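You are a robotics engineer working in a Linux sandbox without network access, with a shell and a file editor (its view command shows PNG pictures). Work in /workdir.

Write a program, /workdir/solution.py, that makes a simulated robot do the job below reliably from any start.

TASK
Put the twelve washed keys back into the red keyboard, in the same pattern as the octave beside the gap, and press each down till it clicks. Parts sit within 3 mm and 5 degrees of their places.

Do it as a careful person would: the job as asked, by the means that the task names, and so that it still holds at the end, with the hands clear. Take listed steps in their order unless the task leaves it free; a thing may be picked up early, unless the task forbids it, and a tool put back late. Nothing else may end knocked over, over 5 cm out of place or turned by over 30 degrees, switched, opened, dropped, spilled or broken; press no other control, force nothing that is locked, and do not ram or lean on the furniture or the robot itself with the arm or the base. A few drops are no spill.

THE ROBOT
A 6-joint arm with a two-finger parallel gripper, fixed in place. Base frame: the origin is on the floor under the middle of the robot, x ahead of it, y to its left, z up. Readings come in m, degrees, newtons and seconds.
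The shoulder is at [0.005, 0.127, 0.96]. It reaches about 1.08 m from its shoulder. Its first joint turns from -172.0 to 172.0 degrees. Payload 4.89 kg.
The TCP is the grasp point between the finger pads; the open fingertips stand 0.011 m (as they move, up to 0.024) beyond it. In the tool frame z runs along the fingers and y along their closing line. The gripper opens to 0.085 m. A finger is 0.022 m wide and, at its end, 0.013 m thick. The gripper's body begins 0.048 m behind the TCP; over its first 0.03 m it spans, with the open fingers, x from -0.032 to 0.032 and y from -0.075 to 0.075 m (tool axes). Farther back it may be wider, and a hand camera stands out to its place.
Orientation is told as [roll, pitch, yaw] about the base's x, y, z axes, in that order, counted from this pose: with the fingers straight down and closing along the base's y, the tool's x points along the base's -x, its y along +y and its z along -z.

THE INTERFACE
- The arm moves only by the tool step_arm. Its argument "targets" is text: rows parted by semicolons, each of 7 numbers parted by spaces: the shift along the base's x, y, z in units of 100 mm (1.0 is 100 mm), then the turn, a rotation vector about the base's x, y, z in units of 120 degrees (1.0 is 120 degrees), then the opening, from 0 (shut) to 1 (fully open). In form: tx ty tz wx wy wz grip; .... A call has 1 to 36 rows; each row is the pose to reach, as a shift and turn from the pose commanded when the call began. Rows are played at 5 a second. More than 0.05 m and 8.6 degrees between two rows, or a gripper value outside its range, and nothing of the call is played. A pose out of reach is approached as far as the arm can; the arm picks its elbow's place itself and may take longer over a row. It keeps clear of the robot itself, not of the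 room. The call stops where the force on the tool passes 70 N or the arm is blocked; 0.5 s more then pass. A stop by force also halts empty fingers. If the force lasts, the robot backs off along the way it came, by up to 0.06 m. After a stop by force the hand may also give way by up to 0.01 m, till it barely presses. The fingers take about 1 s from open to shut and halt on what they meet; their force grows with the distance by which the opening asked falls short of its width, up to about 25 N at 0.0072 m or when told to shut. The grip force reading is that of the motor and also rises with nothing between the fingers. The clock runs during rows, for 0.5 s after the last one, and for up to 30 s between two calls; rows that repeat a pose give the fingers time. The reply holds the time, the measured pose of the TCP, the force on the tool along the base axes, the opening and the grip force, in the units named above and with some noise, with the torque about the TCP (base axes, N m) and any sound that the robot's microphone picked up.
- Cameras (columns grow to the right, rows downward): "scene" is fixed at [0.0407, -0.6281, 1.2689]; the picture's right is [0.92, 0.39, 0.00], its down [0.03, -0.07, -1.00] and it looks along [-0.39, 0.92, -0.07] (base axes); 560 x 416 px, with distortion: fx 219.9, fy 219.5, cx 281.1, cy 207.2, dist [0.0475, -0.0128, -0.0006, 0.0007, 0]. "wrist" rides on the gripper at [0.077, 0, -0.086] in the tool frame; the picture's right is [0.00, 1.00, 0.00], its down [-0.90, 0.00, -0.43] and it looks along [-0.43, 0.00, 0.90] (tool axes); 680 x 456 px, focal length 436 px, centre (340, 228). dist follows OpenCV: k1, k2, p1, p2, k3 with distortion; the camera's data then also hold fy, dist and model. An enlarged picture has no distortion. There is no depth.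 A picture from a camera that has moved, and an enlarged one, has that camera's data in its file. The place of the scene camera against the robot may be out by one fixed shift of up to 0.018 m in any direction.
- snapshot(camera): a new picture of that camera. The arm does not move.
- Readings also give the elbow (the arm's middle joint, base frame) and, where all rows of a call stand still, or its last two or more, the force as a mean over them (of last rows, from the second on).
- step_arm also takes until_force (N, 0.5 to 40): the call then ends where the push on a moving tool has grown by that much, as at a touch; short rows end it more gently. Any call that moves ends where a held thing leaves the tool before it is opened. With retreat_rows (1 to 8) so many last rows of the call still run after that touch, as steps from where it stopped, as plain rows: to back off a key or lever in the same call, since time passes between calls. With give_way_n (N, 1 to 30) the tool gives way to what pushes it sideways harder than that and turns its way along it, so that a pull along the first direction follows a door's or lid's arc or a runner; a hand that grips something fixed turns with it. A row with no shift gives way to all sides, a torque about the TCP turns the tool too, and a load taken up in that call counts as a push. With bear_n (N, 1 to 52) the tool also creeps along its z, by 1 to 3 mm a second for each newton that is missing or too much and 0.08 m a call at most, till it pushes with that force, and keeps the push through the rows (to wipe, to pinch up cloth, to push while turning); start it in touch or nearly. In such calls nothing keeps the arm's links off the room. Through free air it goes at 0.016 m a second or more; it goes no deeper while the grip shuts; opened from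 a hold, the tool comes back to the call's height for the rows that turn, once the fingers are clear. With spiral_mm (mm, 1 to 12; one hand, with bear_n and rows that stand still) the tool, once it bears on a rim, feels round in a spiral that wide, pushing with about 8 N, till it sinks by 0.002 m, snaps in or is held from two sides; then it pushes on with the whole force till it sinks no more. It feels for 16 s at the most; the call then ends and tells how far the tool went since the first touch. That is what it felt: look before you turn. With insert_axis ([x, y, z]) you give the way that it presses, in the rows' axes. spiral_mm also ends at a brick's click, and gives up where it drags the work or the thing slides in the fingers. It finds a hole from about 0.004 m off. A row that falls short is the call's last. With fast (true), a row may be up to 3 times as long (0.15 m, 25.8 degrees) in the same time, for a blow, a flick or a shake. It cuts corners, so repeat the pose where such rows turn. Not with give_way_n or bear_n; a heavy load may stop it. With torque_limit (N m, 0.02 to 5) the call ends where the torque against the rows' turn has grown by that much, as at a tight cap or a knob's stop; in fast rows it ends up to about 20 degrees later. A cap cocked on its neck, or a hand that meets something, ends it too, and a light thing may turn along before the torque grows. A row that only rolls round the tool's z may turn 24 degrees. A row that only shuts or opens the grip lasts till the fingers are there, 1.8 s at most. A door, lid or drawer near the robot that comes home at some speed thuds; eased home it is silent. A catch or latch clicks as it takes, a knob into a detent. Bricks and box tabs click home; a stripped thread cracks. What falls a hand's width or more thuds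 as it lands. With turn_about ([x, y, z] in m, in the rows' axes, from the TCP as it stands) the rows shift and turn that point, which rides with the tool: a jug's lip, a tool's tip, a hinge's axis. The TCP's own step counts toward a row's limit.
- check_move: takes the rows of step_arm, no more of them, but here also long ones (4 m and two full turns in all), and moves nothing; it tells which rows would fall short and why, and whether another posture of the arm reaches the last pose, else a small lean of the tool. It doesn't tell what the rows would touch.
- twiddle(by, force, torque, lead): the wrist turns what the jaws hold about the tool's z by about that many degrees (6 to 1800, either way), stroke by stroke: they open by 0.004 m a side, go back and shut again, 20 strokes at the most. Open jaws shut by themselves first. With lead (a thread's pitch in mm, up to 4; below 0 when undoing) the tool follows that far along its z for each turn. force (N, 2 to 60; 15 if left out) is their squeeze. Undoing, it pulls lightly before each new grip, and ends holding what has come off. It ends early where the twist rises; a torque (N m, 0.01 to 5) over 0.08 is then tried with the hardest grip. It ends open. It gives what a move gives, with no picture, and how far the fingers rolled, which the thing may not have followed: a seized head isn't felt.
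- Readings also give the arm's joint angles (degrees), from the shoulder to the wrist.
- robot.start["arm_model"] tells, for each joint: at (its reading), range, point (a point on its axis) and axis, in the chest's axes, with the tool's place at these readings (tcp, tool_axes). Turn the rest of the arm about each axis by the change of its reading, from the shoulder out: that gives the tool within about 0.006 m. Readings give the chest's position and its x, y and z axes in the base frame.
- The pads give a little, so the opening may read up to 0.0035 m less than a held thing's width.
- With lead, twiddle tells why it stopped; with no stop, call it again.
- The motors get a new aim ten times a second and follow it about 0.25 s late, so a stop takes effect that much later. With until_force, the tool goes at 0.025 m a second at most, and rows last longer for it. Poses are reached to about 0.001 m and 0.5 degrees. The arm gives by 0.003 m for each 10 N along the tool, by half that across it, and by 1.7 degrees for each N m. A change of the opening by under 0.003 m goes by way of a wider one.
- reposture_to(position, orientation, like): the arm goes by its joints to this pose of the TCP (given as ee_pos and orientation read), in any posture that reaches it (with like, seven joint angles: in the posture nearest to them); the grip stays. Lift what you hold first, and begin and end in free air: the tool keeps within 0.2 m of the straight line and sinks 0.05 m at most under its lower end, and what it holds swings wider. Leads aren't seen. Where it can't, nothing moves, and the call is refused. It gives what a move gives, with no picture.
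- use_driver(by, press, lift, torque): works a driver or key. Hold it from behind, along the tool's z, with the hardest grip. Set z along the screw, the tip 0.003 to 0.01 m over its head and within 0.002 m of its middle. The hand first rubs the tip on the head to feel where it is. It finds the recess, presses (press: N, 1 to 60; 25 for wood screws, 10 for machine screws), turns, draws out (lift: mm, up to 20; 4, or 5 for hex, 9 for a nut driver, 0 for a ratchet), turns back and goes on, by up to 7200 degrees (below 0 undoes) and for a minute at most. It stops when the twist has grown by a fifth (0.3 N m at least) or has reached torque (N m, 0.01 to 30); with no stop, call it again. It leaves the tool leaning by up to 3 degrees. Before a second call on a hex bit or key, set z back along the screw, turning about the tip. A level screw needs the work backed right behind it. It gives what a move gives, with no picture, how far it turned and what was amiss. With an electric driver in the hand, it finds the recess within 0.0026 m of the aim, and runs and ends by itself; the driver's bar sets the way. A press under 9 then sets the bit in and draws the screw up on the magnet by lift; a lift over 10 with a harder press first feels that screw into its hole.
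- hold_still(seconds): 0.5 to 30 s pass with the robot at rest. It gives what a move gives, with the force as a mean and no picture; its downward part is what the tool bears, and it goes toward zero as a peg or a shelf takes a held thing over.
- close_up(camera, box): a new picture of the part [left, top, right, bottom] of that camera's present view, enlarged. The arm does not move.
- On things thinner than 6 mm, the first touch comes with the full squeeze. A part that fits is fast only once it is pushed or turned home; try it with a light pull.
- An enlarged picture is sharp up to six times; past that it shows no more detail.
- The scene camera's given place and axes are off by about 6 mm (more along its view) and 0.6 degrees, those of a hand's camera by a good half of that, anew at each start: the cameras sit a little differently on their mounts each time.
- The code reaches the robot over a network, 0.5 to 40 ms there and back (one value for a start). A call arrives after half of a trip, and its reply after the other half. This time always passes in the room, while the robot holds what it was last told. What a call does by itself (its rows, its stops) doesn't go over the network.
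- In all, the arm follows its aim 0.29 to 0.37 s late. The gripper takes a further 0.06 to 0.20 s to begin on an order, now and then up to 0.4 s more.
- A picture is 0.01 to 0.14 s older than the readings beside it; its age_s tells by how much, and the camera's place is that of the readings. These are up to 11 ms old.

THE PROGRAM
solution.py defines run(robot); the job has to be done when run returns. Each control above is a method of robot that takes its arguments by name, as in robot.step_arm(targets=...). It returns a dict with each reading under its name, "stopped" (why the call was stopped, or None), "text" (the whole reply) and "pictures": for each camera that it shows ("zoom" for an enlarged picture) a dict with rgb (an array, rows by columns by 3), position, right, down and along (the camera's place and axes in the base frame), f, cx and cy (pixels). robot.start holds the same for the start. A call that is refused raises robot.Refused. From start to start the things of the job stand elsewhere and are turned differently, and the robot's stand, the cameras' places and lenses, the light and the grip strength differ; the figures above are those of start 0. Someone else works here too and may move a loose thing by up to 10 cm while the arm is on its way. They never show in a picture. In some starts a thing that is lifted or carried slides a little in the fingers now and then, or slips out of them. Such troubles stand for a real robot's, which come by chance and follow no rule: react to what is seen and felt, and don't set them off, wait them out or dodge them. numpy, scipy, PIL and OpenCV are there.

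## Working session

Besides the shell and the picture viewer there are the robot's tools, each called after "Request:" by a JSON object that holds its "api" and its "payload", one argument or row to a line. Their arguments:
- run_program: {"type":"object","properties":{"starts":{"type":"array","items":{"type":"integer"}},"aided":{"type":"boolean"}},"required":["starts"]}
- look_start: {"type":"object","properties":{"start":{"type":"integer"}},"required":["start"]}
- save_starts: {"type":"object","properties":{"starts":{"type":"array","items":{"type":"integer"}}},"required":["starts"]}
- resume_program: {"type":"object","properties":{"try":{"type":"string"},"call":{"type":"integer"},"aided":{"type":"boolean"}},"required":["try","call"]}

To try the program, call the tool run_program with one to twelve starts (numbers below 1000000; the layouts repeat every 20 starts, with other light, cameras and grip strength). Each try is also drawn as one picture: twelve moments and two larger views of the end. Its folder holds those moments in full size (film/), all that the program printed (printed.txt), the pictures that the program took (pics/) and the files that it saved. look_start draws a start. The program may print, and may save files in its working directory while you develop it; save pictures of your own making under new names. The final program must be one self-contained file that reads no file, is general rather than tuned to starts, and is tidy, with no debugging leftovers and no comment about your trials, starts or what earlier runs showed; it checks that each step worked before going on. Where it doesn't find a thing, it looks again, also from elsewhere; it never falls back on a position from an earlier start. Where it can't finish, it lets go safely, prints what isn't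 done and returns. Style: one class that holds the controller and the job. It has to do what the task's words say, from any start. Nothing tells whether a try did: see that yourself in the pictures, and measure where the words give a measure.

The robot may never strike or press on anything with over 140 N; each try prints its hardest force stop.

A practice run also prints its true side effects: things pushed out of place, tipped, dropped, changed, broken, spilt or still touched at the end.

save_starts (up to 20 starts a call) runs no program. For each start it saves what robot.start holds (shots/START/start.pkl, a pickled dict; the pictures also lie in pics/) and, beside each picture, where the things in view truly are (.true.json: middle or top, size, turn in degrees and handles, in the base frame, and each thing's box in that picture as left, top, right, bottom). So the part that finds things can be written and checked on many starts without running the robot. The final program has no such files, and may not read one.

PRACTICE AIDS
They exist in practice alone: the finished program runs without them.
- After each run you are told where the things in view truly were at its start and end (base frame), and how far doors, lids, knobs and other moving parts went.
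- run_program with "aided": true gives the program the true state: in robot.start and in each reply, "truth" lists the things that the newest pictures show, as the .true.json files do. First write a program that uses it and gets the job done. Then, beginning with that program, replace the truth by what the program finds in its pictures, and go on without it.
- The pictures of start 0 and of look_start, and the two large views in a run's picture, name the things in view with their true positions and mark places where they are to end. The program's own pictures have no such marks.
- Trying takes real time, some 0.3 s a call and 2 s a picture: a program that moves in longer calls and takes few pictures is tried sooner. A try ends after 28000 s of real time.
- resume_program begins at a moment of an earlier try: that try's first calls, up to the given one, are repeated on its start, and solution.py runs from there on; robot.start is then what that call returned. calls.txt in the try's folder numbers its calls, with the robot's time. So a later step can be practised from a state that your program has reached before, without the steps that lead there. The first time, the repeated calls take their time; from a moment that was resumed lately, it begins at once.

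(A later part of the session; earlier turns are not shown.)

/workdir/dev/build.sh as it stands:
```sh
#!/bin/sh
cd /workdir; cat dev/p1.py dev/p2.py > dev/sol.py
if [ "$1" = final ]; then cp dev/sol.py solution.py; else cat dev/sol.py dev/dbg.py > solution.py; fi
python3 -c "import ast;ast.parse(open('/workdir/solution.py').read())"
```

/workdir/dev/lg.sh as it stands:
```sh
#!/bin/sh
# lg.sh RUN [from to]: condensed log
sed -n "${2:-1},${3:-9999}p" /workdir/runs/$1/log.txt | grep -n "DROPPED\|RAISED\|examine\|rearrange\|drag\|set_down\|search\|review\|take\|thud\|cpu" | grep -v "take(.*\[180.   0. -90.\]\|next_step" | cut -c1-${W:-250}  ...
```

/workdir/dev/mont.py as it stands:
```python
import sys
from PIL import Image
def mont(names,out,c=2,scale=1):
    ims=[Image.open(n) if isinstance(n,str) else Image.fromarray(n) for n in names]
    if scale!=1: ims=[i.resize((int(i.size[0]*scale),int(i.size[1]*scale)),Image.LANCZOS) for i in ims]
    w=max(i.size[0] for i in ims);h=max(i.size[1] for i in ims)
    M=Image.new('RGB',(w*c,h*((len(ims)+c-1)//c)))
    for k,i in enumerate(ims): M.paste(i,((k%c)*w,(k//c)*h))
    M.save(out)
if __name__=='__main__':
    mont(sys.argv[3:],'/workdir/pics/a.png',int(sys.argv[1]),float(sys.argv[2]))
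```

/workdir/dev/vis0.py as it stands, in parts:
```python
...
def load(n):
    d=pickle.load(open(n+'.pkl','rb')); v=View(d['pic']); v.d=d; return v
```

Request:
{"api": "run_program", "payload": {
  "starts": [16,17,19,26,38,33]
}}

```text
start 16: the program ran to its end; ended at 514 s after 369 calls; force stops 0; side effects: none; picture: runs/030_start16/film.png
truly, at the start (base frame, m): practice keyboard middle [0.123, 0.84, 0.75], turned -37.0 degrees; red dot key middle [0.326, 0.578, 0.734], turned -45.0 degrees; orange dot key middle [0.482, 0.422, 0.734], turned -45.0 degrees; yellow dot key middle [0.388, 0.515, 0.734], turned -45.0 degrees; green dot key middle [0.45, 0.453, 0.734], turned -45.0 degrees; blue dot key middle [0.295, 0.609, 0.734], turned -45.0 degrees; purple dot key middle [0.419, 0.484, 0.734], turned -45.0 degrees; pink dot key middle [0.357, 0.547, 0.734], turned -45.0 degrees; black key middle [0.394, 0.677, 0.739], turned -45.0 degrees; black key middle [0.433, 0.638, 0.739], turned -45.0 degrees; black key middle [0.472, 0.599, 0.739], turned -45.0 degrees; black key middle [0.511, 0.56, 0.739], turned -45.0 degrees; black key middle [0.549, 0.521, 0.739], turned -45.0 degrees; tall power valve middle [0.612, 0.103, 0.796], turned -70.0 degrees; short preamp valve middle [0.652, 0.143, 0.785], turned -65.0 degrees; short preamp valve middle [0.573, 0.064, 0.785], turned -30.0 degrees
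truly, at the end (base frame, m): practice keyboard middle [0.123, 0.84, 0.75], turned -37.0 degrees; red dot key middle [0.123, 0.806, 0.746], turned -37.0 degrees; orange dot key middle [0.141, 0.791, 0.746], turned -37.0 degrees; yellow dot key middle [0.16, 0.777, 0.746], turned -37.0 degrees; green dot key middle [0.179, 0.763, 0.746], turned -37.0 degrees; blue dot key middle [0.198, 0.749, 0.746], turned -37.0 degrees; purple dot key middle [0.216, 0.734, 0.746], turned -38.0 degrees; pink dot key middle [0.235, 0.72, 0.746], turned -37.0 degrees; black key middle [0.146, 0.82, 0.751], turned -37.0 degrees; black key middle [0.167, 0.803, 0.752], turned -37.0 degrees; black key middle [0.201, 0.777, 0.752], turned -37.0 degrees; black key middle [0.222, 0.761, 0.752], turned -38.0 degrees; black key middle [0.243, 0.745, 0.752], turned -37.0 degrees; keyboard leaflet middle [0.322, 1.001, 0.853], turned -44.0 degrees
All twelve keys are home.

start 17: the program ran to its end; ended at 545 s after 392 calls; force stops 0; side effects: none; picture: runs/030_start17/film.png
truly, at the start (base frame, m): practice keyboard middle [-0.007, 0.847, 0.75], turned -51.0 degrees; red dot key middle [0.183, 0.581, 0.734], turned -45.0 degrees; orange dot key middle [0.338, 0.425, 0.734], turned -45.0 degrees; yellow dot key middle [0.245, 0.519, 0.734], turned -45.0 degrees; green dot key middle [0.307, 0.456, 0.734], turned -45.0 degrees; blue dot key middle [0.152, 0.613, 0.734], turned -45.0 degrees; purple dot key middle [0.276, 0.487, 0.734], turned -45.0 degrees; pink dot key middle [0.214, 0.55, 0.734], turned -45.0 degrees; black key middle [0.252, 0.68, 0.739], turned -45.0 degrees; black key middle [0.291, 0.641, 0.739], turned -45.0 degrees; black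 key middle [0.329, 0.601, 0.739], turned -45.0 degrees; black key middle [0.368, 0.562, 0.739], turned -45.0 degrees; black key middle [0.406, 0.523, 0.739], turned -45.0 degrees; drying tray middle [0.278, 0.551, 0.726], turned -45.0 degrees; valve guard middle [0.428, 0.194, 0.747], turned 45.0 degrees; bulbous rectifier valve middle [0.55, 0.182, 0.802], turned -15.0 degrees
truly, at the end (base frame, m): practice keyboard middle [-0.007, 0.847, 0.75], turned -51.0 degrees; red dot key middle [-0.015, 0.813, 0.746], turned -51.0 degrees; orange dot key middle [-0.001, 0.795, 0.746], turned -51.0 degrees; yellow dot key middle [0.014, 0.777, 0.746], turned -51.0 degrees; green dot key middle [0.029, 0.759, 0.746], turned -51.0 degrees; blue dot key middle [0.044, 0.74, 0.746], turned -51.0 degrees; purple dot key middle [0.059, 0.722, 0.746], turned -51.0 degrees; pink dot key middle [0.074, 0.704, 0.746], turned -51.0 degrees; black key middle [0.01, 0.822, 0.752], turned -51.0 degrees; black key middle [0.027, 0.8, 0.751], turned -51.0 degrees; black key middle [0.053, 0.768, 0.752], turned -51.0 degrees; black key middle [0.07, 0.747, 0.752], turned -51.0 degrees; black key middle [0.087, 0.726, 0.751], turned -51.0 degrees; keyboard leaflet middle [0.189, 0.981, 0.853], turned -45.0 degrees
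All twelve keys are home.

start 19: the program ran to its end; ended at 491 s after 349 calls; force stops 0; side effects: none; picture: runs/030_start19/film.png
truly, at the start (base frame, m): practice keyboard middle [0.007, 0.847, 0.75], turned -43.0 degrees; red dot key middle [0.22, 0.613, 0.734], turned -45.0 degrees; orange dot key middle [0.375, 0.457, 0.734], turned -45.0 degrees; yellow dot key middle [0.282, 0.551, 0.734], turned -45.0 degrees; green dot key middle [0.344, 0.489, 0.734], turned -45.0 degrees; blue dot key middle [0.189, 0.644, 0.734], turned -45.0 degrees; purple dot key middle [0.313, 0.52, 0.734], turned -45.0 degrees; pink dot key middle [0.251, 0.582, 0.734], turned -45.0 degrees; black key middle [0.288, 0.712, 0.739], turned -45.0 degrees; black key middle [0.327, 0.673, 0.739], turned -45.0 degrees; black key middle [0.366, 0.634, 0.739], turned -45.0 degrees; black key middle [0.404, 0.595, 0.739], turned -45.0 degrees; black key middle [0.443, 0.556, 0.739], turned -45.0 degrees; tall power valve middle [0.506, 0.139, 0.796], turned -70.0 degrees; valve guard middle [0.463, 0.23, 0.747], turned 45.0 degrees; short preamp valve middle [0.546, 0.178, 0.785], turned -65.0 degrees
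truly, at the end (base frame, m): practice keyboard middle [0.007, 0.847, 0.75], turned -43.0 degrees; red dot key middle [0.003, 0.812, 0.746], turned -43.0 degrees; orange dot key middle [0.021, 0.796, 0.746], turned -44.0 degrees; yellow dot key middle [0.038, 0.78, 0.746], turned -43.0 degrees; green dot key middle [0.055, 0.764, 0.746], turned -44.0 degrees; blue dot key middle [0.072, 0.748, 0.746], turned -43.0 degrees; purple dot key middle [0.089, 0.732, 0.746], turned -43.0 degrees; pink dot key middle [0.106, 0.715, 0.746], turned -43.0 degrees; black key middle [0.027, 0.824, 0.752], turned -43.0 degrees; black key middle [0.048, 0.805, 0.751], turned -43.0 degrees; black key middle [0.078, 0.776, 0.752], turned -44.0 degrees; black key middle [0.097, 0.758, 0.752], turned -44.0 degrees; black key middle [0.117, 0.739, 0.752], turned -44.0 degrees; keyboard leaflet middle [0.185, 1.043, 0.853], turned -41.0 degrees
All twelve keys are home.

start 26: the program ran to its end; ended at 525 s after 352 calls; force stops 0; side effects: none; picture: runs/030_start26/film.png
truly, at the start (base frame, m): practice keyboard middle [0.625, 0.694, 0.75], turned -86.0 degrees; red dot key middle [0.589, 0.278, 0.734], turned -90.0 degrees; orange dot key middle [0.589, 0.058, 0.734], turned -90.0 degrees; yellow dot key middle [0.589, 0.19, 0.734], turned -90.0 degrees; green dot key middle [0.589, 0.102, 0.734], turned -90.0 degrees; blue dot key middle [0.589, 0.322, 0.734], turned -90.0 degrees; purple dot key middle [0.589, 0.146, 0.734], turned -90.0 degrees; pink dot key middle [0.589, 0.234, 0.734], turned -90.0 degrees; black key middle [0.707, 0.3, 0.739], turned -90.0 degrees; black key middle [0.707, 0.245, 0.739], turned -90.0 degrees; black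 key middle [0.707, 0.19, 0.739], turned -90.0 degrees; black key middle [0.707, 0.135, 0.739], turned -90.0 degrees; black key middle [0.707, 0.08, 0.739], turned -90.0 degrees; drying tray middle [0.635, 0.19, 0.726], turned -90.0 degrees; valve guard middle [0.49, -0.165, 0.747], turned 0.0 degrees; bulbous rectifier valve middle [0.568, -0.26, 0.802], turned -60.0 degrees
truly, at the end (base frame, m): practice keyboard middle [0.625, 0.694, 0.75], turned -86.0 degrees; red dot key middle [0.599, 0.67, 0.746], turned -86.0 degrees; orange dot key middle [0.601, 0.647, 0.746], turned -86.0 degrees; yellow dot key middle [0.603, 0.623, 0.746], turned -86.0 degrees; green dot key middle [0.605, 0.6, 0.746], turned -85.0 degrees; blue dot key middle [0.607, 0.577, 0.746], turned -85.0 degrees; purple dot key middle [0.608, 0.553, 0.746], turned -86.0 degrees; pink dot key middle [0.61, 0.53, 0.746], turned -86.0 degrees; black key middle [0.625, 0.663, 0.752], turned -86.0 degrees; black key middle [0.627, 0.635, 0.752], turned -86.0 degrees; black key middle [0.63, 0.594, 0.751], turned -86.0 degrees; black key middle [0.632, 0.567, 0.751], turned -86.0 degrees; black key middle [0.634, 0.54, 0.751], turned -86.0 degrees; keyboard leaflet middle [0.877, 0.474, 0.853], turned -89.0 degrees
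All twelve keys are home.

start 38: the program ran to its end; ended at 531 s after 364 calls; force stops 0; side effects: none; picture: runs/030_start38/film.png
truly, at the start (base frame, m): practice keyboard middle [0.615, 0.665, 0.75], turned -85.0 degrees; red dot key middle [0.589, 0.328, 0.734], turned -90.0 degrees; orange dot key middle [0.589, 0.108, 0.734], turned -90.0 degrees; yellow dot key middle [0.589, 0.24, 0.734], turned -90.0 degrees; green dot key middle [0.589, 0.152, 0.734], turned -90.0 degrees; blue dot key middle [0.589, 0.372, 0.734], turned -90.0 degrees; purple dot key middle [0.589, 0.196, 0.734], turned -90.0 degrees; pink dot key middle [0.589, 0.284, 0.734], turned -90.0 degrees; black key middle [0.707, 0.35, 0.739], turned -90.0 degrees; black key middle [0.707, 0.295, 0.739], turned -90.0 degrees; black key middle [0.707, 0.24, 0.739], turned -90.0 degrees; black key middle [0.707, 0.185, 0.739], turned -90.0 degrees; black key middle [0.707, 0.13, 0.739], turned -90.0 degrees; drying tray middle [0.635, 0.24, 0.726], turned -90.0 degrees
truly, at the end (base frame, m): practice keyboard middle [0.615, 0.665, 0.75], turned -85.0 degrees; red dot key middle [0.589, 0.642, 0.746], turned -85.0 degrees; orange dot key middle [0.591, 0.619, 0.746], turned -85.0 degrees; yellow dot key middle [0.593, 0.595, 0.746], turned -85.0 degrees; green dot key middle [0.595, 0.572, 0.746], turned -85.0 degrees; blue dot key middle [0.597, 0.548, 0.746], turned -85.0 degrees; purple dot key middle [0.599, 0.525, 0.746], turned -85.0 degrees; pink dot key middle [0.6, 0.502, 0.746], turned -85.0 degrees; black key middle [0.614, 0.635, 0.751], turned -85.0 degrees; black key middle [0.617, 0.607, 0.751], turned -85.0 degrees; black key middle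 [0.62, 0.566, 0.752], turned -85.0 degrees; black key middle [0.622, 0.539, 0.752], turned -85.0 degrees; black key middle [0.624, 0.513, 0.752], turned -85.0 degrees; keyboard leaflet middle [0.877, 0.61, 0.853], turned -90.0 degrees
All twelve keys are home.

start 33: the program ran to its end; ended at 575 s after 400 calls; force stops 0; side effects: none; picture: runs/030_start33/film.png
truly, at the start (base frame, m): practice keyboard middle [0.025, 0.928, 0.75], turned -42.0 degrees; red dot key middle [0.255, 0.648, 0.734], turned -45.0 degrees; orange dot key middle [0.411, 0.493, 0.734], turned -45.0 degrees; yellow dot key middle [0.317, 0.586, 0.734], turned -45.0 degrees; green dot key middle [0.38, 0.524, 0.734], turned -45.0 degrees; blue dot key middle [0.224, 0.68, 0.734], turned -45.0 degrees; purple dot key middle [0.349, 0.555, 0.734], turned -45.0 degrees; pink dot key middle [0.286, 0.617, 0.734], turned -45.0 degrees; black key middle [0.323, 0.747, 0.739], turned -45.0 degrees; black key middle [0.362, 0.709, 0.739], turned -45.0 degrees; black key middle [0.401, 0.67, 0.739], turned -45.0 degrees; black key middle [0.44, 0.631, 0.739], turned -45.0 degrees; black key middle [0.479, 0.592, 0.739], turned -45.0 degrees; drying tray middle [0.35, 0.619, 0.726], turned -45.0 degrees
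truly, at the end (base frame, m): practice keyboard middle [0.025, 0.928, 0.75], turned -42.0 degrees; red dot key middle [0.022, 0.894, 0.746], turned -42.0 degrees; orange dot key middle [0.04, 0.878, 0.746], turned -42.0 degrees; yellow dot key middle [0.057, 0.862, 0.746], turned -42.0 degrees; green dot key middle [0.074, 0.847, 0.746], turned -42.0 degrees; blue dot key middle [0.092, 0.831, 0.746], turned -42.0 degrees; purple dot key middle [0.109, 0.815, 0.746], turned -42.0 degrees; pink dot key middle [0.127, 0.799, 0.746], turned -42.0 degrees; black key middle [0.046, 0.906, 0.752], turned -42.0 degrees; black key middle [0.067, 0.887, 0.752], turned -42.0 degrees; black key middle [0.097, 0.859, 0.751], turned -42.0 degrees; black key middle [0.117, 0.841, 0.752], turned -42.0 degrees; black key middle [0.137, 0.823, 0.752], turned -42.0 degrees; keyboard leaflet middle [0.274, 1.045, 0.853], turned -45.0 degrees
All twelve keys are home.
```

```bash
cd /workdir; for s in 16 17 19 26 38 33; do echo "== $s: $(grep -c measure_held runs/030_start$s/log.txt) measures; $(tail -1 runs/030_start$s/log.txt)"; grep -h "line_up" runs/030_start$s/log.txt | sed 's/ *line_up from //; s/  */ /g' | awk -F' to ' '{ if ($1!=$2) printf "%s->%s ", $1,$2; else printf "%s ", $1 }'; echo; grep -h "measure_held" runs/030_start$s/log.txt | sed 's/.*held-off//' | python3 -c "
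import sys,numpy as np
for l in sys.stdin:
    v=np.array(l.strip(' []\n').split(),float)
    if abs(v[3])>1 or abs(v[2])>2 or abs(v[1])>3: print('   off',v)
"; done; python3 - <<'EOF'
import json,glob
for s in range(20):
    for f in glob.glob(f'/workdir/shots/{s}/pics/*.true.json'):
        for t in json.load(open(f))['things']:
            if 'leaflet' in t['name']: print(s,t['name'],t['centre'],t['yaw'],t['size'])
EOF
```

```text
== 16: 14 measures; cpu 25 views 47
[-0.9 -0.1 10.4] [ 0.6 0. 10.6] [ 1.1 0. 10.7] [-0. -1.6 11.5]->[ 0.2 -0.4 12.4] [ 0.1 -0.7 12.2] [ 0.3 0.4 11.2] [-0.1 -0.4 10.8] [0.3 0.1 4.3] [-0.4 -0.6 9.9] [-0.5 -0.1 6.7] [ 0.3 -0.2 5.4] [-0.4 0.2 9.6] 
== 17: 14 measures; cpu 24 views 45
[ 0.5 1.1 12.5]->[ 1.1 -0.1 12.3] [-0.6 0.9 10.5] [-1. -0.4 10.9] [-1.2 0.5 11.9] [-0.4 -0.8 10.5] [-0.8 -0.2 10.4] [-1. -1.6 11.8]->[-0.7 -0.2 11.8] [ 0.1 -0.1 5. ] [ 0.4 -0.7 6.7] [-0.6 -0.1 4.3] [-0.3 -0.2 9.9] [0.2 0.2 5.8] 
== 19: 12 measures; cpu 24 views 44
[ 0.4 0.4 10.5] [-0.7 1. 10.2] [-0.2 0.3 11.4] [-1.2 -2. 12.2]->[-0.3 -0.4 12. ] [-0.7 -0.2 12.6] [ 0.4 0.2 10.5] [-1. -1.7 11.5]->[-1.1 -1. 11.3] [ 0.1 -0.2 8.1] [-0. -0.1 5.7] [0.4 0.1 5.3] [-0.4 0.6 4.8] [0.5 0. 5.5] 
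== 26: 13 measures; cpu 29 views 45
[-0.8 -1.5 11.2]->[-0.3 -0.7 11.1] [ 0.4 0.1 10.6] [ 0.3 -0.1 11. ] [-0. -0. 11.5] [-0. 0.4 9.6] [-0.5 0.7 11.3] [-0.2 -0.5 12.8] [-0.2 0. 6. ] [-0.5 -0. 2.5] [0.4 0. 5.9] [-0.1 -0.1 5.8] [0.2 0.1 6. ] 
== 38: 12 measures; cpu 23 views 44
[ 0.3 0.5 12.3] [0.3 0.2 9.6] [ 0.1 -0.3 8.4] [-0. -0. 10.1] [ 0.7 0.8 11.5] [-0. 0.6 11.7] [-0.8 -0.1 11.8] [-0.4 -0.1 4.3] [0.1 0.3 6.3] [0.2 0.1 5.6] [ 0. -0. 5.8] [-0.5 -0.5 9.9] 
   off [ 0.   0.5 -3.4 -0.3  0.  -0.1]
== 33: 15 measures; cpu 31 views 47
[-0.9 0.6 10.7] [-0.1 -1.4 12.1]->[-0.8 -0.6 11.3] [ 0.1 -0.5 10.8] [ 0.9 -0.4 16.5] [ 1.3 0.9 11.9] [-1.2 -0.4 11.1] [ 1.1 -0. 11.9] [-0.1 -0.2 5.2] [-0.7 1. 10.4] [-0.1 -0.1 5.9] [-0.1 -0.1 10. ] [-0.6 0.1 9.9] 
   off [-0.2 -1.5  4.   5.7 -0.  -0.2]
3 keyboard leaflet [0.224, 0.933, 0.853] -42.0 [0.42, 0.193, 0.265]
3 keyboard leaflet [0.224, 0.933, 0.853] -42.0 [0.42, 0.193, 0.265]
7 keyboard leaflet [0.223, 0.947, 0.853] -44.0 [0.42, 0.193, 0.265]
7 keyboard leaflet [0.223, 0.947, 0.853] -44.0 [0.42, 0.193, 0.265]
```

```bash
cd /workdir; cat dev/slip.sh; cat dev/exp_slip.py
```

```text
#!/bin/sh
cd /workdir/dev; ./build.sh; echo "_SEED, _NW, _NB = $1, $2, $3" >> ../solution.py; cat exp_slip.py >> ../solution.py

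_hover = KeyFitter.hover
_insert = KeyFitter.insert
def _insert2(self, slot):
    if not hasattr(self, "_rng"):
        self._rng = np.random.default_rng(int(abs(self.robot.start["ee_pos"][0]) * 1e4) + _SEED)
        self._drop = set(self._rng.choice(list(NOTES), _NW, replace=False)) | set(self._rng.choice(list(BLACK_SLOTS), _NB, replace=False))
    if slot in self._drop:
        self._drop.remove(slot)
        goal = self.keyboard @ seat(slot) @ np.linalg.inv(self.held.pose)
        z = self.safe_height(goal); self.lift_to(z)
        s = self._rng.uniform(0.0, 1.0)
        mid = self.tool @ nudge(offset(self.tool, raised(goal, z - goal[2, 3])) * s)
        self.move(mid); held = self.held; self.held = None
        self.set_fingers(self.gap + 8); self.set_fingers(0); self.held = held
        _log("DROPPED", slot, "s=%.2f" % s); print("drop", slot, "%.2f" % s)
    return _insert(self, slot)
KeyFitter.insert = _insert2
```

```bash
cd /workdir; dev/slip.sh 0 2 2
```

```text
(no output)
```

Request:
{"api": "run_program", "payload": {
  "starts": [10,14,16,18]
}}

```text
start 10: the program ran to its end; ended at 1100 s after 746 calls; force stops 0; side effects: none; picture: runs/031_start10/film.png
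truly, at the start (base frame, m): practice keyboard middle [0.041, 0.767, 0.75], turned -44.0 degrees; red dot key middle [0.255, 0.507, 0.734], turned -45.0 degrees; orange dot key middle [0.411, 0.351, 0.734], turned -45.0 degrees; yellow dot key middle [0.317, 0.445, 0.734], turned -45.0 degrees; green dot key middle [0.38, 0.383, 0.734], turned -45.0 degrees; blue dot key middle [0.224, 0.538, 0.734], turned -45.0 degrees; purple dot key middle [0.349, 0.414, 0.734], turned -45.0 degrees; pink dot key middle [0.286, 0.476, 0.734], turned -45.0 degrees; black key middle [0.323, 0.606, 0.739], turned -45.0 degrees; black key middle [0.362, 0.567, 0.739], turned -45.0 degrees; black key middle [0.401, 0.528, 0.739], turned -45.0 degrees; black key middle [0.44, 0.489, 0.739], turned -45.0 degrees; black key middle [0.479, 0.45, 0.739], turned -45.0 degrees; drying tray middle [0.35, 0.477, 0.726], turned -45.0 degrees
truly, at the end (base frame, m): practice keyboard middle [0.041, 0.767, 0.75], turned -44.0 degrees; red dot key middle [0.038, 0.732, 0.746], turned -44.0 degrees; orange dot key middle [0.055, 0.716, 0.746], turned -44.0 degrees; yellow dot key middle [0.072, 0.7, 0.746], turned -44.0 degrees; green dot key middle [0.089, 0.684, 0.746], turned -44.0 degrees; blue dot key middle [0.106, 0.667, 0.746], turned -44.0 degrees; purple dot key middle [0.123, 0.651, 0.746], turned -44.0 degrees; pink dot key middle [0.14, 0.635, 0.746], turned -44.0 degrees; black key middle [0.061, 0.744, 0.752], turned -44.0 degrees; black key middle [0.082, 0.725, 0.752], turned -43.0 degrees; black key middle [0.112, 0.696, 0.752], turned -43.0 degrees; black key middle [0.151, 0.659, 0.751], turned -44.0 degrees; black key middle [0.131, 0.677, 0.751], turned -44.0 degrees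; keyboard leaflet middle [0.205, 0.96, 0.853], turned -48.0 degrees
drop E 0.92
Setback: the key slipped out of the fingers.
drop B 0.52
Setback: the key slipped out of the fingers.
drop G# 0.65
Setback: the key slipped out of the fingers.
drop A# 0.22
Setback: the key slipped out of the fingers.
All twelve keys are home.

start 14: the program ran to its end; ended at 1807 s after 1186 calls; force stops 0; side effects: none; picture: runs/031_start14/film.png
truly, at the start (base frame, m): practice keyboard middle [0.103, 0.821, 0.75], turned -47.0 degrees; red dot key middle [0.326, 0.578, 0.734], turned -45.0 degrees; orange dot key middle [0.482, 0.422, 0.734], turned -45.0 degrees; yellow dot key middle [0.388, 0.515, 0.734], turned -45.0 degrees; green dot key middle [0.45, 0.453, 0.734], turned -45.0 degrees; blue dot key middle [0.295, 0.609, 0.734], turned -45.0 degrees; purple dot key middle [0.419, 0.484, 0.734], turned -45.0 degrees; pink dot key middle [0.357, 0.547, 0.734], turned -45.0 degrees; black key middle [0.394, 0.677, 0.739], turned -45.0 degrees; black key middle [0.433, 0.638, 0.739], turned -45.0 degrees; black key middle [0.472, 0.599, 0.739], turned -45.0 degrees; black key middle [0.511, 0.56, 0.739], turned -45.0 degrees; black key middle [0.549, 0.521, 0.739], turned -45.0 degrees; drying tray middle [0.421, 0.548, 0.726], turned -45.0 degrees
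truly, at the end (base frame, m): practice keyboard middle [0.103, 0.821, 0.75], turned -47.0 degrees; red dot key middle [0.098, 0.786, 0.746], turned -47.0 degrees; orange dot key middle [0.403, 0.497, 0.734], turned -138.0 degrees; yellow dot key middle [0.388, 0.516, 0.734], turned -46.0 degrees; green dot key middle [0.45, 0.453, 0.734], turned -45.0 degrees; purple dot key middle [0.423, 0.481, 0.734], turned -41.0 degrees; pink dot key middle [0.357, 0.547, 0.734], turned -45.0 degrees; black key middle [0.122, 0.797, 0.752], turned -47.0 degrees; black key middle [0.406, 0.648, 0.739], turned -135.0 degrees; drying tray middle [0.421, 0.548, 0.726], turned -45.0 degrees; keyboard leaflet middle [0.305, 1.021, 0.853], turned -45.0 degrees
drop D 0.24
Setback: the key slipped out of the fingers.
Setback: the fingers met something beside the key.
drop G 0.86
Setback: the key slipped out of the fingers.
Setback: the fingers did not close on the key.
Setback: the arm was stopped (stopped in row 3: the held thing left the tool; the commanded pose is now the measured one).
Setback: the fingers did not close on the key.
Setback: the arm was stopped (stopped in row 3: the held thing left the tool; the commanded pose is now the measured one).
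Setback: the fingers did not close on the key.
Setback: the arm was stopped (stopped in row 3: the held thing left the tool; the commanded pose is now the measured one).
Setback: the fingers did not close on the key.
Setback: the arm was stopped (stopped in row 3: the held thing left the tool; the commanded pose is now the measured one).
drop F# 0.50
Setback: the key slipped out of the fingers.
drop A# 0.75
Setback: the key slipped out of the fingers.
Setback: the fingers did not close on the key.
Setback: the arm was stopped (stopped in row 3: the held thing left the tool; the commanded pose is now the measured one).
Setback: the keyboard is no longer where it was.
Setback: the keyboard is no longer where it was.
Setback: the keyboard is no longer where it was.
Setback: the keyboard is no longer where it was.
Setback: the keyboard is no longer where it was.
Setback: the keyboard is no longer where it was.
Setback: the keyboard is no longer where it was.
Not done: the keys for D, E, F, G, A, B, A# are not home.

start 16: the program ran to its end; ended at 719 s after 517 calls; force stops 0; side effects: none; picture: runs/031_start16/film.png
truly, at the start (base frame, m): practice keyboard middle [0.123, 0.84, 0.75], turned -37.0 degrees; red dot key middle [0.326, 0.578, 0.734], turned -45.0 degrees; orange dot key middle [0.482, 0.422, 0.734], turned -45.0 degrees; yellow dot key middle [0.388, 0.515, 0.734], turned -45.0 degrees; green dot key middle [0.45, 0.453, 0.734], turned -45.0 degrees; blue dot key middle [0.295, 0.609, 0.734], turned -45.0 degrees; purple dot key middle [0.419, 0.484, 0.734], turned -45.0 degrees; pink dot key middle [0.357, 0.547, 0.734], turned -45.0 degrees; black key middle [0.394, 0.677, 0.739], turned -45.0 degrees; black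 key middle [0.433, 0.638, 0.739], turned -45.0 degrees; black key middle [0.472, 0.599, 0.739], turned -45.0 degrees; black key middle [0.511, 0.56, 0.739], turned -45.0 degrees; black key middle [0.549, 0.521, 0.739], turned -45.0 degrees; tall power valve middle [0.612, 0.103, 0.796], turned -70.0 degrees; short preamp valve middle [0.652, 0.143, 0.785], turned -65.0 degrees; short preamp valve middle [0.573, 0.064, 0.785], turned -30.0 degrees
truly, at the end (base frame, m): practice keyboard middle [0.123, 0.84, 0.75], turned -37.0 degrees; red dot key middle [0.123, 0.806, 0.746], turned -37.0 degrees; orange dot key middle [0.141, 0.791, 0.746], turned -37.0 degrees; yellow dot key middle [0.16, 0.777, 0.746], turned -37.0 degrees; green dot key middle [0.179, 0.763, 0.746], turned -37.0 degrees; blue dot key middle [0.198, 0.749, 0.746], turned -37.0 degrees; purple dot key middle [0.216, 0.734, 0.746], turned -37.0 degrees; pink dot key middle [0.235, 0.72, 0.746], turned -37.0 degrees; black key middle [0.145, 0.82, 0.752], turned -37.0 degrees; black key middle [0.167, 0.803, 0.752], turned -37.0 degrees; black key middle [0.244, 0.745, 0.752], turned -37.0 degrees; black key middle [0.2, 0.778, 0.752], turned -37.0 degrees; black key middle [0.222, 0.761, 0.751], turned -37.0 degrees; keyboard leaflet middle [0.322, 1.001, 0.853], turned -44.0 degrees
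drop C 0.71
Setback: the key slipped out of the fingers.
drop D 0.03
Setback: the key slipped out of the fingers.
drop F# 0.26
Setback: the key slipped out of the fingers.
drop G# 0.93
Setback: the key slipped out of the fingers.
All twelve keys are home.

start 18: the program ran to its end; ended at 1526 s after 1111 calls; force stops 0; side effects: none; picture: runs/031_start18/film.png
truly, at the start (base frame, m): practice keyboard middle [0.614, 0.666, 0.75], turned -85.0 degrees; red dot key middle [0.589, 0.328, 0.734], turned -90.0 degrees; orange dot key middle [0.589, 0.108, 0.734], turned -90.0 degrees; yellow dot key middle [0.589, 0.24, 0.734], turned -90.0 degrees; green dot key middle [0.589, 0.152, 0.734], turned -90.0 degrees; blue dot key middle [0.589, 0.372, 0.734], turned -90.0 degrees; purple dot key middle [0.589, 0.196, 0.734], turned -90.0 degrees; pink dot key middle [0.589, 0.284, 0.734], turned -90.0 degrees; black key middle [0.707, 0.35, 0.739], turned -90.0 degrees; black key middle [0.707, 0.295, 0.739], turned -90.0 degrees; black key middle [0.707, 0.24, 0.739], turned -90.0 degrees; black key middle [0.707, 0.185, 0.739], turned -90.0 degrees; black key middle [0.707, 0.13, 0.739], turned -90.0 degrees; drying tray middle [0.635, 0.24, 0.726], turned -90.0 degrees; valve guard middle [0.49, -0.115, 0.747], turned 0.0 degrees; bulbous rectifier valve middle [0.568, -0.21, 0.802], turned -60.0 degrees
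truly, at the end (base frame, m): practice keyboard middle [0.614, 0.666, 0.75], turned -85.0 degrees; red dot key middle [0.589, 0.642, 0.746], turned -85.0 degrees; orange dot key middle [0.591, 0.619, 0.746], turned -85.0 degrees; yellow dot key middle [0.593, 0.595, 0.746], turned -85.0 degrees; green dot key middle [0.594, 0.572, 0.746], turned -85.0 degrees; blue dot key middle [0.596, 0.549, 0.746], turned -85.0 degrees; purple dot key middle [0.598, 0.525, 0.746], turned -85.0 degrees; pink dot key middle [0.6, 0.502, 0.746], turned -85.0 degrees; black key middle [0.614, 0.635, 0.752], turned -85.0 degrees; black key middle [0.616, 0.607, 0.751], turned -85.0 degrees; black key middle [0.62, 0.566, 0.752], turned -85.0 degrees; black key middle [0.622, 0.539, 0.751], turned -85.0 degrees; black key middle [0.624, 0.512, 0.752], turned -85.0 degrees; keyboard leaflet middle [0.876, 0.61, 0.853], turned -90.0 degrees
drop D 0.21
Setback: the key slipped out of the fingers.
Setback: the key is no longer where it was.
drop E 0.03
Setback: the key slipped out of the fingers.
drop C# 0.76
Setback: the key slipped out of the fingers.
drop G# 0.02
Setback: the key slipped out of the fingers.
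Setback: the key would not go into its slot.
All twelve keys are home.
```

```bash
cd /workdir; dev/build.sh
```

```text
(no output)
```

```bash
cd /workdir; W=260 dev/lg.sh 031_start14 | head -70
```

```text
6: t23 search()
10: t32 examine([420.4 548.2 745.2], 420) v8 missing | E1.10 F1.09 D1.07 C1.11 B1.05 A1.06 G1.11 #0.78 #0.88 #0.87 blk[549.6 521.6 753.9][ -0. 0.1 -45. ]q0.75 #0.80
38:DROPPED D s=0.24
39: t111 insert(D) -> RAISED Setback('the key slipped out of the fingers')
45: t121 examine([108.5 766.2 745.2], 330) v16 missing D | E1.10 F1.09 B1.05 A1.06 #0.88 blk[549.6 521.6 753.9][ -0. 0.1 -45. ]q0.75 #0.80 G0.92 #0.76 #0.81
47: t131 pick(E[353. 480.2 743.7][ 0.1 0.1 -45. ]q1.10, [ 4.5 45. 13.7][180. 0. -90.]) -> RAISED Setback('the fingers met something beside the key')
57: t160 examine([387.8 508.3 745.2], 330) v22 missing D | #0.88 #0.80 F1.07 B1.10 A1.05 blk[549.7 521.7 754.1][ -0.1 0.4 -44.8]q0.71 G1.11 #0.82 blk[433. 638.3 754.1][ -0.3 0.4 -44.8]q0.75 E1.04
58: t171 examine([403.2 496.5 734. ], 280) v26 missing | #0.88 #0.80 F1.06 B1.10 A1.07 blk[549.4 521.5 754.4][ -0.2 0. -44.8]q0.71 G1.06 #0.90 #0.76 E1.02 D[372.8 455.8 736.4][-101.3 87.2 -149.5]q0.85
68:DROPPED G s=0.86
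69: t215 insert(G) -> RAISED Setback('the key slipped out of the fingers')
75: t222 examine([158. 716.4 745.2], 330) v32 missing G | #0.80 F1.06 B1.10 A1.07 blk[549.4 521.5 754.4][ -0.2 0. -44.8]q0.71 E1.02 D[372.8 455.8 736.4][-101.3 87.2 -149.5]q0.85 #0.75 #0.88 #0.76
76: t232 examine([185.2 693.5 755.3], 280) v36 missing | #0.80 F1.06 B1.10 A1.07 blk[549.4 521.5 754.4][ -0.2 0. -44.8]q0.71 E1.02 D[372.8 455.8 736.4][-101.3 87.2 -149.5]q0.85 #0.76 #0.86 blk[432.3 638.3 754.9][ -0.5 
78: t253 rearrange(G[154.2 654.1 762.2][ -2. 44.8 -49.1]q1.10) -> RAISED Setback('the fingers did not close on the key')
83: t266 recover() -> RAISED Setback('the arm was stopped (stopped in row 3: the held thing left the tool; the commanded pose is now the measured one)')
85: t266 look_from_above([ 60.9 752.4 756.2]) -> RAISED Setback('the arm was stopped (stopped in row 3: the held thing left the tool; the commanded pose is now the measured one)')
92: t274 examine([181.1 689.2 745.2], 330) v41 missing G | F1.06 A1.07 blk[549.4 521.5 754.4][ -0.2 0. -44.8]q0.71 E1.02 D[372.8 455.8 736.4][-101.3 87.2 -149.5]q0.85 blk[508.4 560.3 751. ][ 6.2 -6.4 -44.8]q0.67 B1.00 #
93: t284 examine([183.1 695. 752.8], 280) v45 missing | F1.06 A1.07 blk[549.4 521.5 754.4][ -0.2 0. -44.8]q0.71 E1.02 D[372.8 455.8 736.4][-101.3 87.2 -149.5]q0.85 blk[508.4 560.3 751. ][ 6.2 -6.4 -44.8]q0.67 B1.00 #0
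95: t310 rearrange(G[151.3 656.1 759.4][ -0.2 40.8 -48.2]q1.08) -> RAISED Setback('the fingers did not close on the key')
100: t324 recover() -> RAISED Setback('the arm was stopped (stopped in row 3: the held thing left the tool; the commanded pose is now the measured one)')
102: t324 look_from_above([ 60.8 752.3 756.2]) -> RAISED Setback('the arm was stopped (stopped in row 3: the held thing left the tool; the commanded pose is now the measured one)')
109: t332 examine([180.3 691. 745.2], 330) v50 missing G | F1.06 A1.07 blk[549.4 521.5 754.4][ -0.2 0. -44.8]q0.71 E1.02 D[372.8 455.8 736.4][-101.3 87.2 -149.5]q0.85 blk[508.5 560.2 751. ][ 6.4 -5.8 -45. ]q0.68 B1.00 
110: t342 examine([183. 694.9 752.8], 280) v54 missing | F1.06 A1.07 blk[549.4 521.5 754.4][ -0.2 0. -44.8]q0.71 E1.02 D[372.8 455.8 736.4][-101.3 87.2 -149.5]q0.85 blk[508.5 560.2 751. ][ 6.4 -5.8 -45. ]q0.68 B1.00 #
112: t366 rearrange(G[151.3 656. 759.7][ -0.3 40.7 -48.2]q1.09) -> RAISED Setback('the fingers did not close on the key')
117: t377 recover() -> RAISED Setback('the arm was stopped (stopped in row 3: the held thing left the tool; the commanded pose is now the measured one)')
119: t377 look_from_above([ 61. 752.2 756.2]) -> RAISED Setback('the arm was stopped (stopped in row 3: the held thing left the tool; the commanded pose is now the measured one)')
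126: t385 examine([180.4 693.9 745.2], 330) v59 missing G | F1.06 A1.07 blk[549.4 521.5 754.4][ -0.2 0. -44.8]q0.71 E1.02 D[372.8 455.8 736.4][-101.3 87.2 -149.5]q0.85 blk[510.7 559. 722.3][174.6 3.5 139.6]q0.70 B0.98 
127: t396 examine([182.1 695.9 753. ], 280) v63 missing | F1.06 A1.07 blk[549.4 521.5 754.4][ -0.2 0. -44.8]q0.71 E1.02 D[372.8 455.8 736.4][-101.3 87.2 -149.5]q0.85 blk[510.7 559. 722.3][174.6 3.5 139.6]q0.70 B0.98 #
129: t424 rearrange(G[149.6 658. 760.7][ -0.1 32.9 -48.3]q1.04) -> RAISED Setback('the fingers did not close on the key')
134: t437 recover() -> RAISED Setback('the arm was stopped (stopped in row 3: the held thing left the tool; the commanded pose is now the measured one)')
136: t437 look_from_above([ 60.9 752.2 756.2]) -> RAISED Setback('the arm was stopped (stopped in row 3: the held thing left the tool; the commanded pose is now the measured one)')
138: t438 examine([438.1 548.2 736.4], 280) v67 missing G | F1.06 A1.07 E1.02 D[372.8 455.8 736.4][-101.3 87.2 -149.5]q0.85 B0.98 #0.76 #0.78 #0.77 #0.93 blk[432.8 637.7 754.3][ 0.1 0.3 -44.9]q0.74
184:DROPPED F# s=0.50
185: t553 insert(F#) -> RAISED Setback('the key slipped out of the fingers')
191: t562 examine([157.9 732.4 745.2], 330) v77 missing G# | F1.06 A1.07 E1.02 D[372.8 455.8 736.4][-101.3 87.2 -149.5]q0.85 B0.98 #0.78 #0.77
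219:DROPPED A# s=0.75
220: t652 insert(A#) -> RAISED Setback('the key slipped out of the fingers')
226: t659 examine([197.5 698.1 745.2], 330) v85 missing G## | F1.06 A1.07 E1.02 D[372.8 455.8 736.4][-101.3 87.2 -149.5]q0.85 B0.98
227: t669 examine([362. 661.7 730.3], 280) v89 missing G# | F1.06 A1.07 E1.02 D[372.8 455.8 736.4][-101.3 87.2 -149.5]q0.85 B0.98 blk[375.5 654.2 729.6][-164.6 89.2 165.9]q0.87
229: t691 rearrange(blk[375.5 654.2 729.6][-164.6 89.2 165.9]q0.87) -> True
230: t696 take(blk[375.5 654.2 729.6][-164.6 89.2 165.9]q0.87, [-19.9 0. -15.2][-90. 0. -90.], 30.30)
234: t708 set_down([1. 0. 0.]) -> blk[398.7 633.7 730.3][120. 90. 0.]q0.00
240: t725 examine([406.2 646.8 730.3], 280) v93 missing G# | F1.06 A1.07 E1.02 D[372.8 455.8 736.4][-101.3 87.2 -149.5]q0.85 B0.98 blk[400. 632.4 730.4][ -22. 89.4 -141.9]q0.89
241: t738 examine([397.8 545.1 732.7], 280) v97 missing G# | F1.05 A1.05 E1.01 D[372.7 455.9 736.8][-110.8 86.9 -159. ]q0.88 B1.06 blk[399.7 632.4 730.7][ -7.4 89.2 -127.4]q0.94
243: t764 rearrange(blk[399.7 632.4 730.7][ -7.4 89.2 -127.4]q0.94) -> True
244: t777 take(blk[399.7 632.4 730.7][ -7.4 89.2 -127.4]q0.94, [-20.5 -42.1 -15.2][ 90. 0. 135.], 30.30)
248: t783 set_down([0. 1. 0.]) -> blk[452.1 601. 766.5][-90. 0. 45.]q0.00
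254: t805 examine([462.8 590.3 766.5], 280) v101 missing G# | F1.05 A1.05 E1.01 D[372.7 455.9 736.8][-110.8 86.9 -159. ]q0.88 B1.06 blk[453.7 599.5 766.3][-90.1 0. 44.9]q0.88
256: t818 rearrange(blk[453.7 599.5 766.3][-90.1 0. 44.9]q0.88) -> True
257: t836 take(blk[453.7 599.5 766.3][-90.1 0. 44.9]q0.88, [ 0. -42.1 7.9][180. -45. 90.], 12.30)
261: t844 set_down([-0. -0. -1.]) -> blk[406.2 646.8 754.5][ 0. 0. -135.]q0.00
267: t868 examine([406.2 646.8 739.3], 280) v105 missing G# | F1.05 A1.05 E1.01 D[372.7 455.9 736.8][-110.8 86.9 -159. ]q0.88 B1.06 #0.83
287: t934 search()
291: t942 examine([420.5 548.2 745.2], 420) v112 missing G# | F1.07 A1.06 E1.06 D[373. 455.8 736.9][ -71.1 87.1 -119.2]q0.86 B1.03
292: t952 examine([275.5 658.3 726.6], 280) v116 missing G | F1.07 A1.06 D[373. 455.8 736.9][ -71.1 87.1 -119.2]q0.86 E0.88 B1.01 blk[264.9 668.8 726.7][-161.3 -89.6 116.3]q0.61
294: t975 rearrange(blk[264.9 668.8 726.7][-161.3 -89.6 116.3]q0.61) -> False
295: t975 drag(blk[264.9 668.8 726.7][-161.3 -89.6 116.3]q0.61) -> True
299: t1003 examine([202.8 589.6 726.8], 280) v120 missing G# | F1.07 A1.06 D[373.3 456.3 735.9][-110.4 87. -158.7]q0.65 E1.02 B1.05
300: t1016 examine([192.1 678.4 744.9], 280) v124 missing G# | F1.07 A1.06 D[373.3 456.3 735.9][-110.4 87. -158.7]q0.65 E1.02 B0.91
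302: t1045 search()
306: t1056 examine([420.3 548. 745.2], 420) v129 missing G# | F1.07 A1.06 D[373. 455.9 736.6][ -77.7 87.2 -125.8]q0.86 E1.06 B1.03
308: t1065 examine([282.9 641.5 745.2], 330) v133 missing # | F1.07 A0.98 D[372.6 456.2 736.3][-116.8 86.8 -165. ]q0.68 E1.01 B1.04 G[150.3 656.8 757.7][ 0.6 28. -48.3]q0.67
309: t1090 examine([252.3 634.9 727.2], 280) v137 missing | F1.07 A0.98 D[372.6 456.2 736.3][-116.8 86.8 -165. ]q0.68 E0.99 B1.02 G[151.3 655.8 759.5][ -0.2 40.5 -48.2]q1.08 blk[242. 646.1 726.3][-176.4 -88.3 129.9]
311: t1118 rearrange(G[151.3 655.8 759.5][ -0.2 40.5 -48.2]q1.08) -> RAISED Setback('the fingers did not close on the key')
316: t1133 recover() -> RAISED Setback('the arm was stopped (stopped in row 3: the held thing left the tool; the commanded pose is now the measured one)')
318: t1133 look_from_above([ 61.2 751.9 756.2]) -> RAISED Setback('the arm was stopped (stopped in row 3: the held thing left the tool; the commanded pose is now the measured one)')
325: t1141 examine([158.4 669.8 745.2], 330) v142 missing G | F1.07 A0.98 D[372.6 456.2 736.3][-116.8 86.8 -165. ]q0.68 E0.99 B1.01 blk[241.9 646.6 725.2][176.8 -85. 136.7]q0.57
327: t1151 rearrange(blk[241.9 646.6 725.2][176.8 -85. 136.7]q0.57) -> False
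328: t1151 drag(blk[241.9 646.6 725.2][176.8 -85. 136.7]q0.57) -> True
332: t1176 examine([201.3 587.8 726.5], 280) v146 missing G# | F1.07 A0.98 D[373.3 456.2 735.9][-110.6 87.1 -158.7]q0.64 E1.01 B1.06
333: t1189 examine([231.8 614.8 736.6], 280) v150 missing G | F1.07 A0.98 D[372.5 456.5 736.4][-112.4 86.8 -160.8]q0.67 E1.04 B1.05 blk[232.5 639.9 726.5][-163.5 -89.5 118.5]q0.67
```

```bash
cd /workdir; sed -n '46,53p;76,92p' runs/031_start14/log.txt | cut -c1-210; python3 dev/show.py 031_start14 3 0.62 20 36 37 38 39 116
```

```text
 t131 next_step([E, F, G, A, B, D]) -> RAISED Setback('the fingers met something beside the key')
  t131 pick(E[353.  480.2 743.7][  0.1   0.1 -45. ]q1.10, [ 4.5 45.  13.7][180.   0. -90.]) -> RAISED Setback('the fingers met something beside the key')
     fit view20 E[352.2 480.8 744. ][  0.1   0.1 -45.7]q0.96
   t147 take(E[352.2 480.8 744. ][  0.1   0.1 -45.7]q0.96, [ 4.5 45.  13.7][180.   0. -90.], 13.25) -> RAISED Setback('the fingers met something beside the key')
    t147 align([387.5 509.  772.9][-180.     0.1 -135.7], 0.60, 1.00) miss [ 0.2 -0.5  0.2  0.3  0.1  0.2]
    t150 lower_to(757.75, 5, 3) tip-kb -14.9 F[0.4, 0.9, 0.4]
 t153 recover()
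  t153 free_hand() -> [387.8 508.3 745.2]
   t232 examine([185.2 693.5 755.3], 280) -> [view36, view37, view38, view39] missing  | #0.80 F1.06 B1.10 A1.07 blk[549.4 521.5 754.4][ -0.2   0.  -44.8]q0.71 E1.02 D[372.8 455.8 736.4][-101.3   87.2 -149.5]q0
 t253 next_step([G, A, B, D, E, F]) -> RAISED Setback('the fingers did not close on the key')
  t253 rearrange(G[154.2 654.1 762.2][ -2.   44.8 -49.1]q1.10) -> RAISED Setback('the fingers did not close on the key')
   t259 take(G[154.2 654.1 762.2][ -2.   44.8 -49.1]q1.10, [-1.5 45.  17.2][180.   0. -90.], 12.00) -> RAISED Setback('the fingers did not close on the key')
    t259 align([182.4 690.8 799.4][-180.    -1.4 -137.6], 0.60, 1.00) miss [ 0.5 -0.6 -1.  -0.1 -0.  -0.1]
    t262 lower_to(782.26, 5, 3) tip-kb 1.2 F[-0.2, -0.1, -0.2]
    t264 set_fingers(0) gap 0.1
 t266 recover() -> RAISED Setback('the arm was stopped (stopped in row 3: the held thing left the tool; the commanded pose is now the measured one)')
  t266 free_hand() -> [180.4 689.9 745.2]
  t266 look_from_above([ 60.9 752.4 756.2]) -> RAISED Setback('the arm was stopped (stopped in row 3: the held thing left the tool; the commanded pose is now the measured one)')
    !  stopped in row 3: the held thing left the tool; the commanded pose is now the measured one
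 t267 recover()
  t267 free_hand() -> [181.1 689.2 745.2]
  t267 look_from_above([ 60.9 752.4 756.2]) -> view40
  t274 track_keyboard(view40) -> True kb [ 60.8 752.3 756.2][  0.    0.  -46.8]
  t274 seek([181.1 689.2 745.2], 330)
   t274 examine([181.1 689.2 745.2], 330) -> [view41, view42, view43, view44] missing G | F1.06 A1.07 blk[549.4 521.5 754.4][ -0.2   0.  -44.8]q0.71 E1.02 D[372.8 455.8 736.4][-101.3   87.2 -149.5]q0.85 blk[508
```

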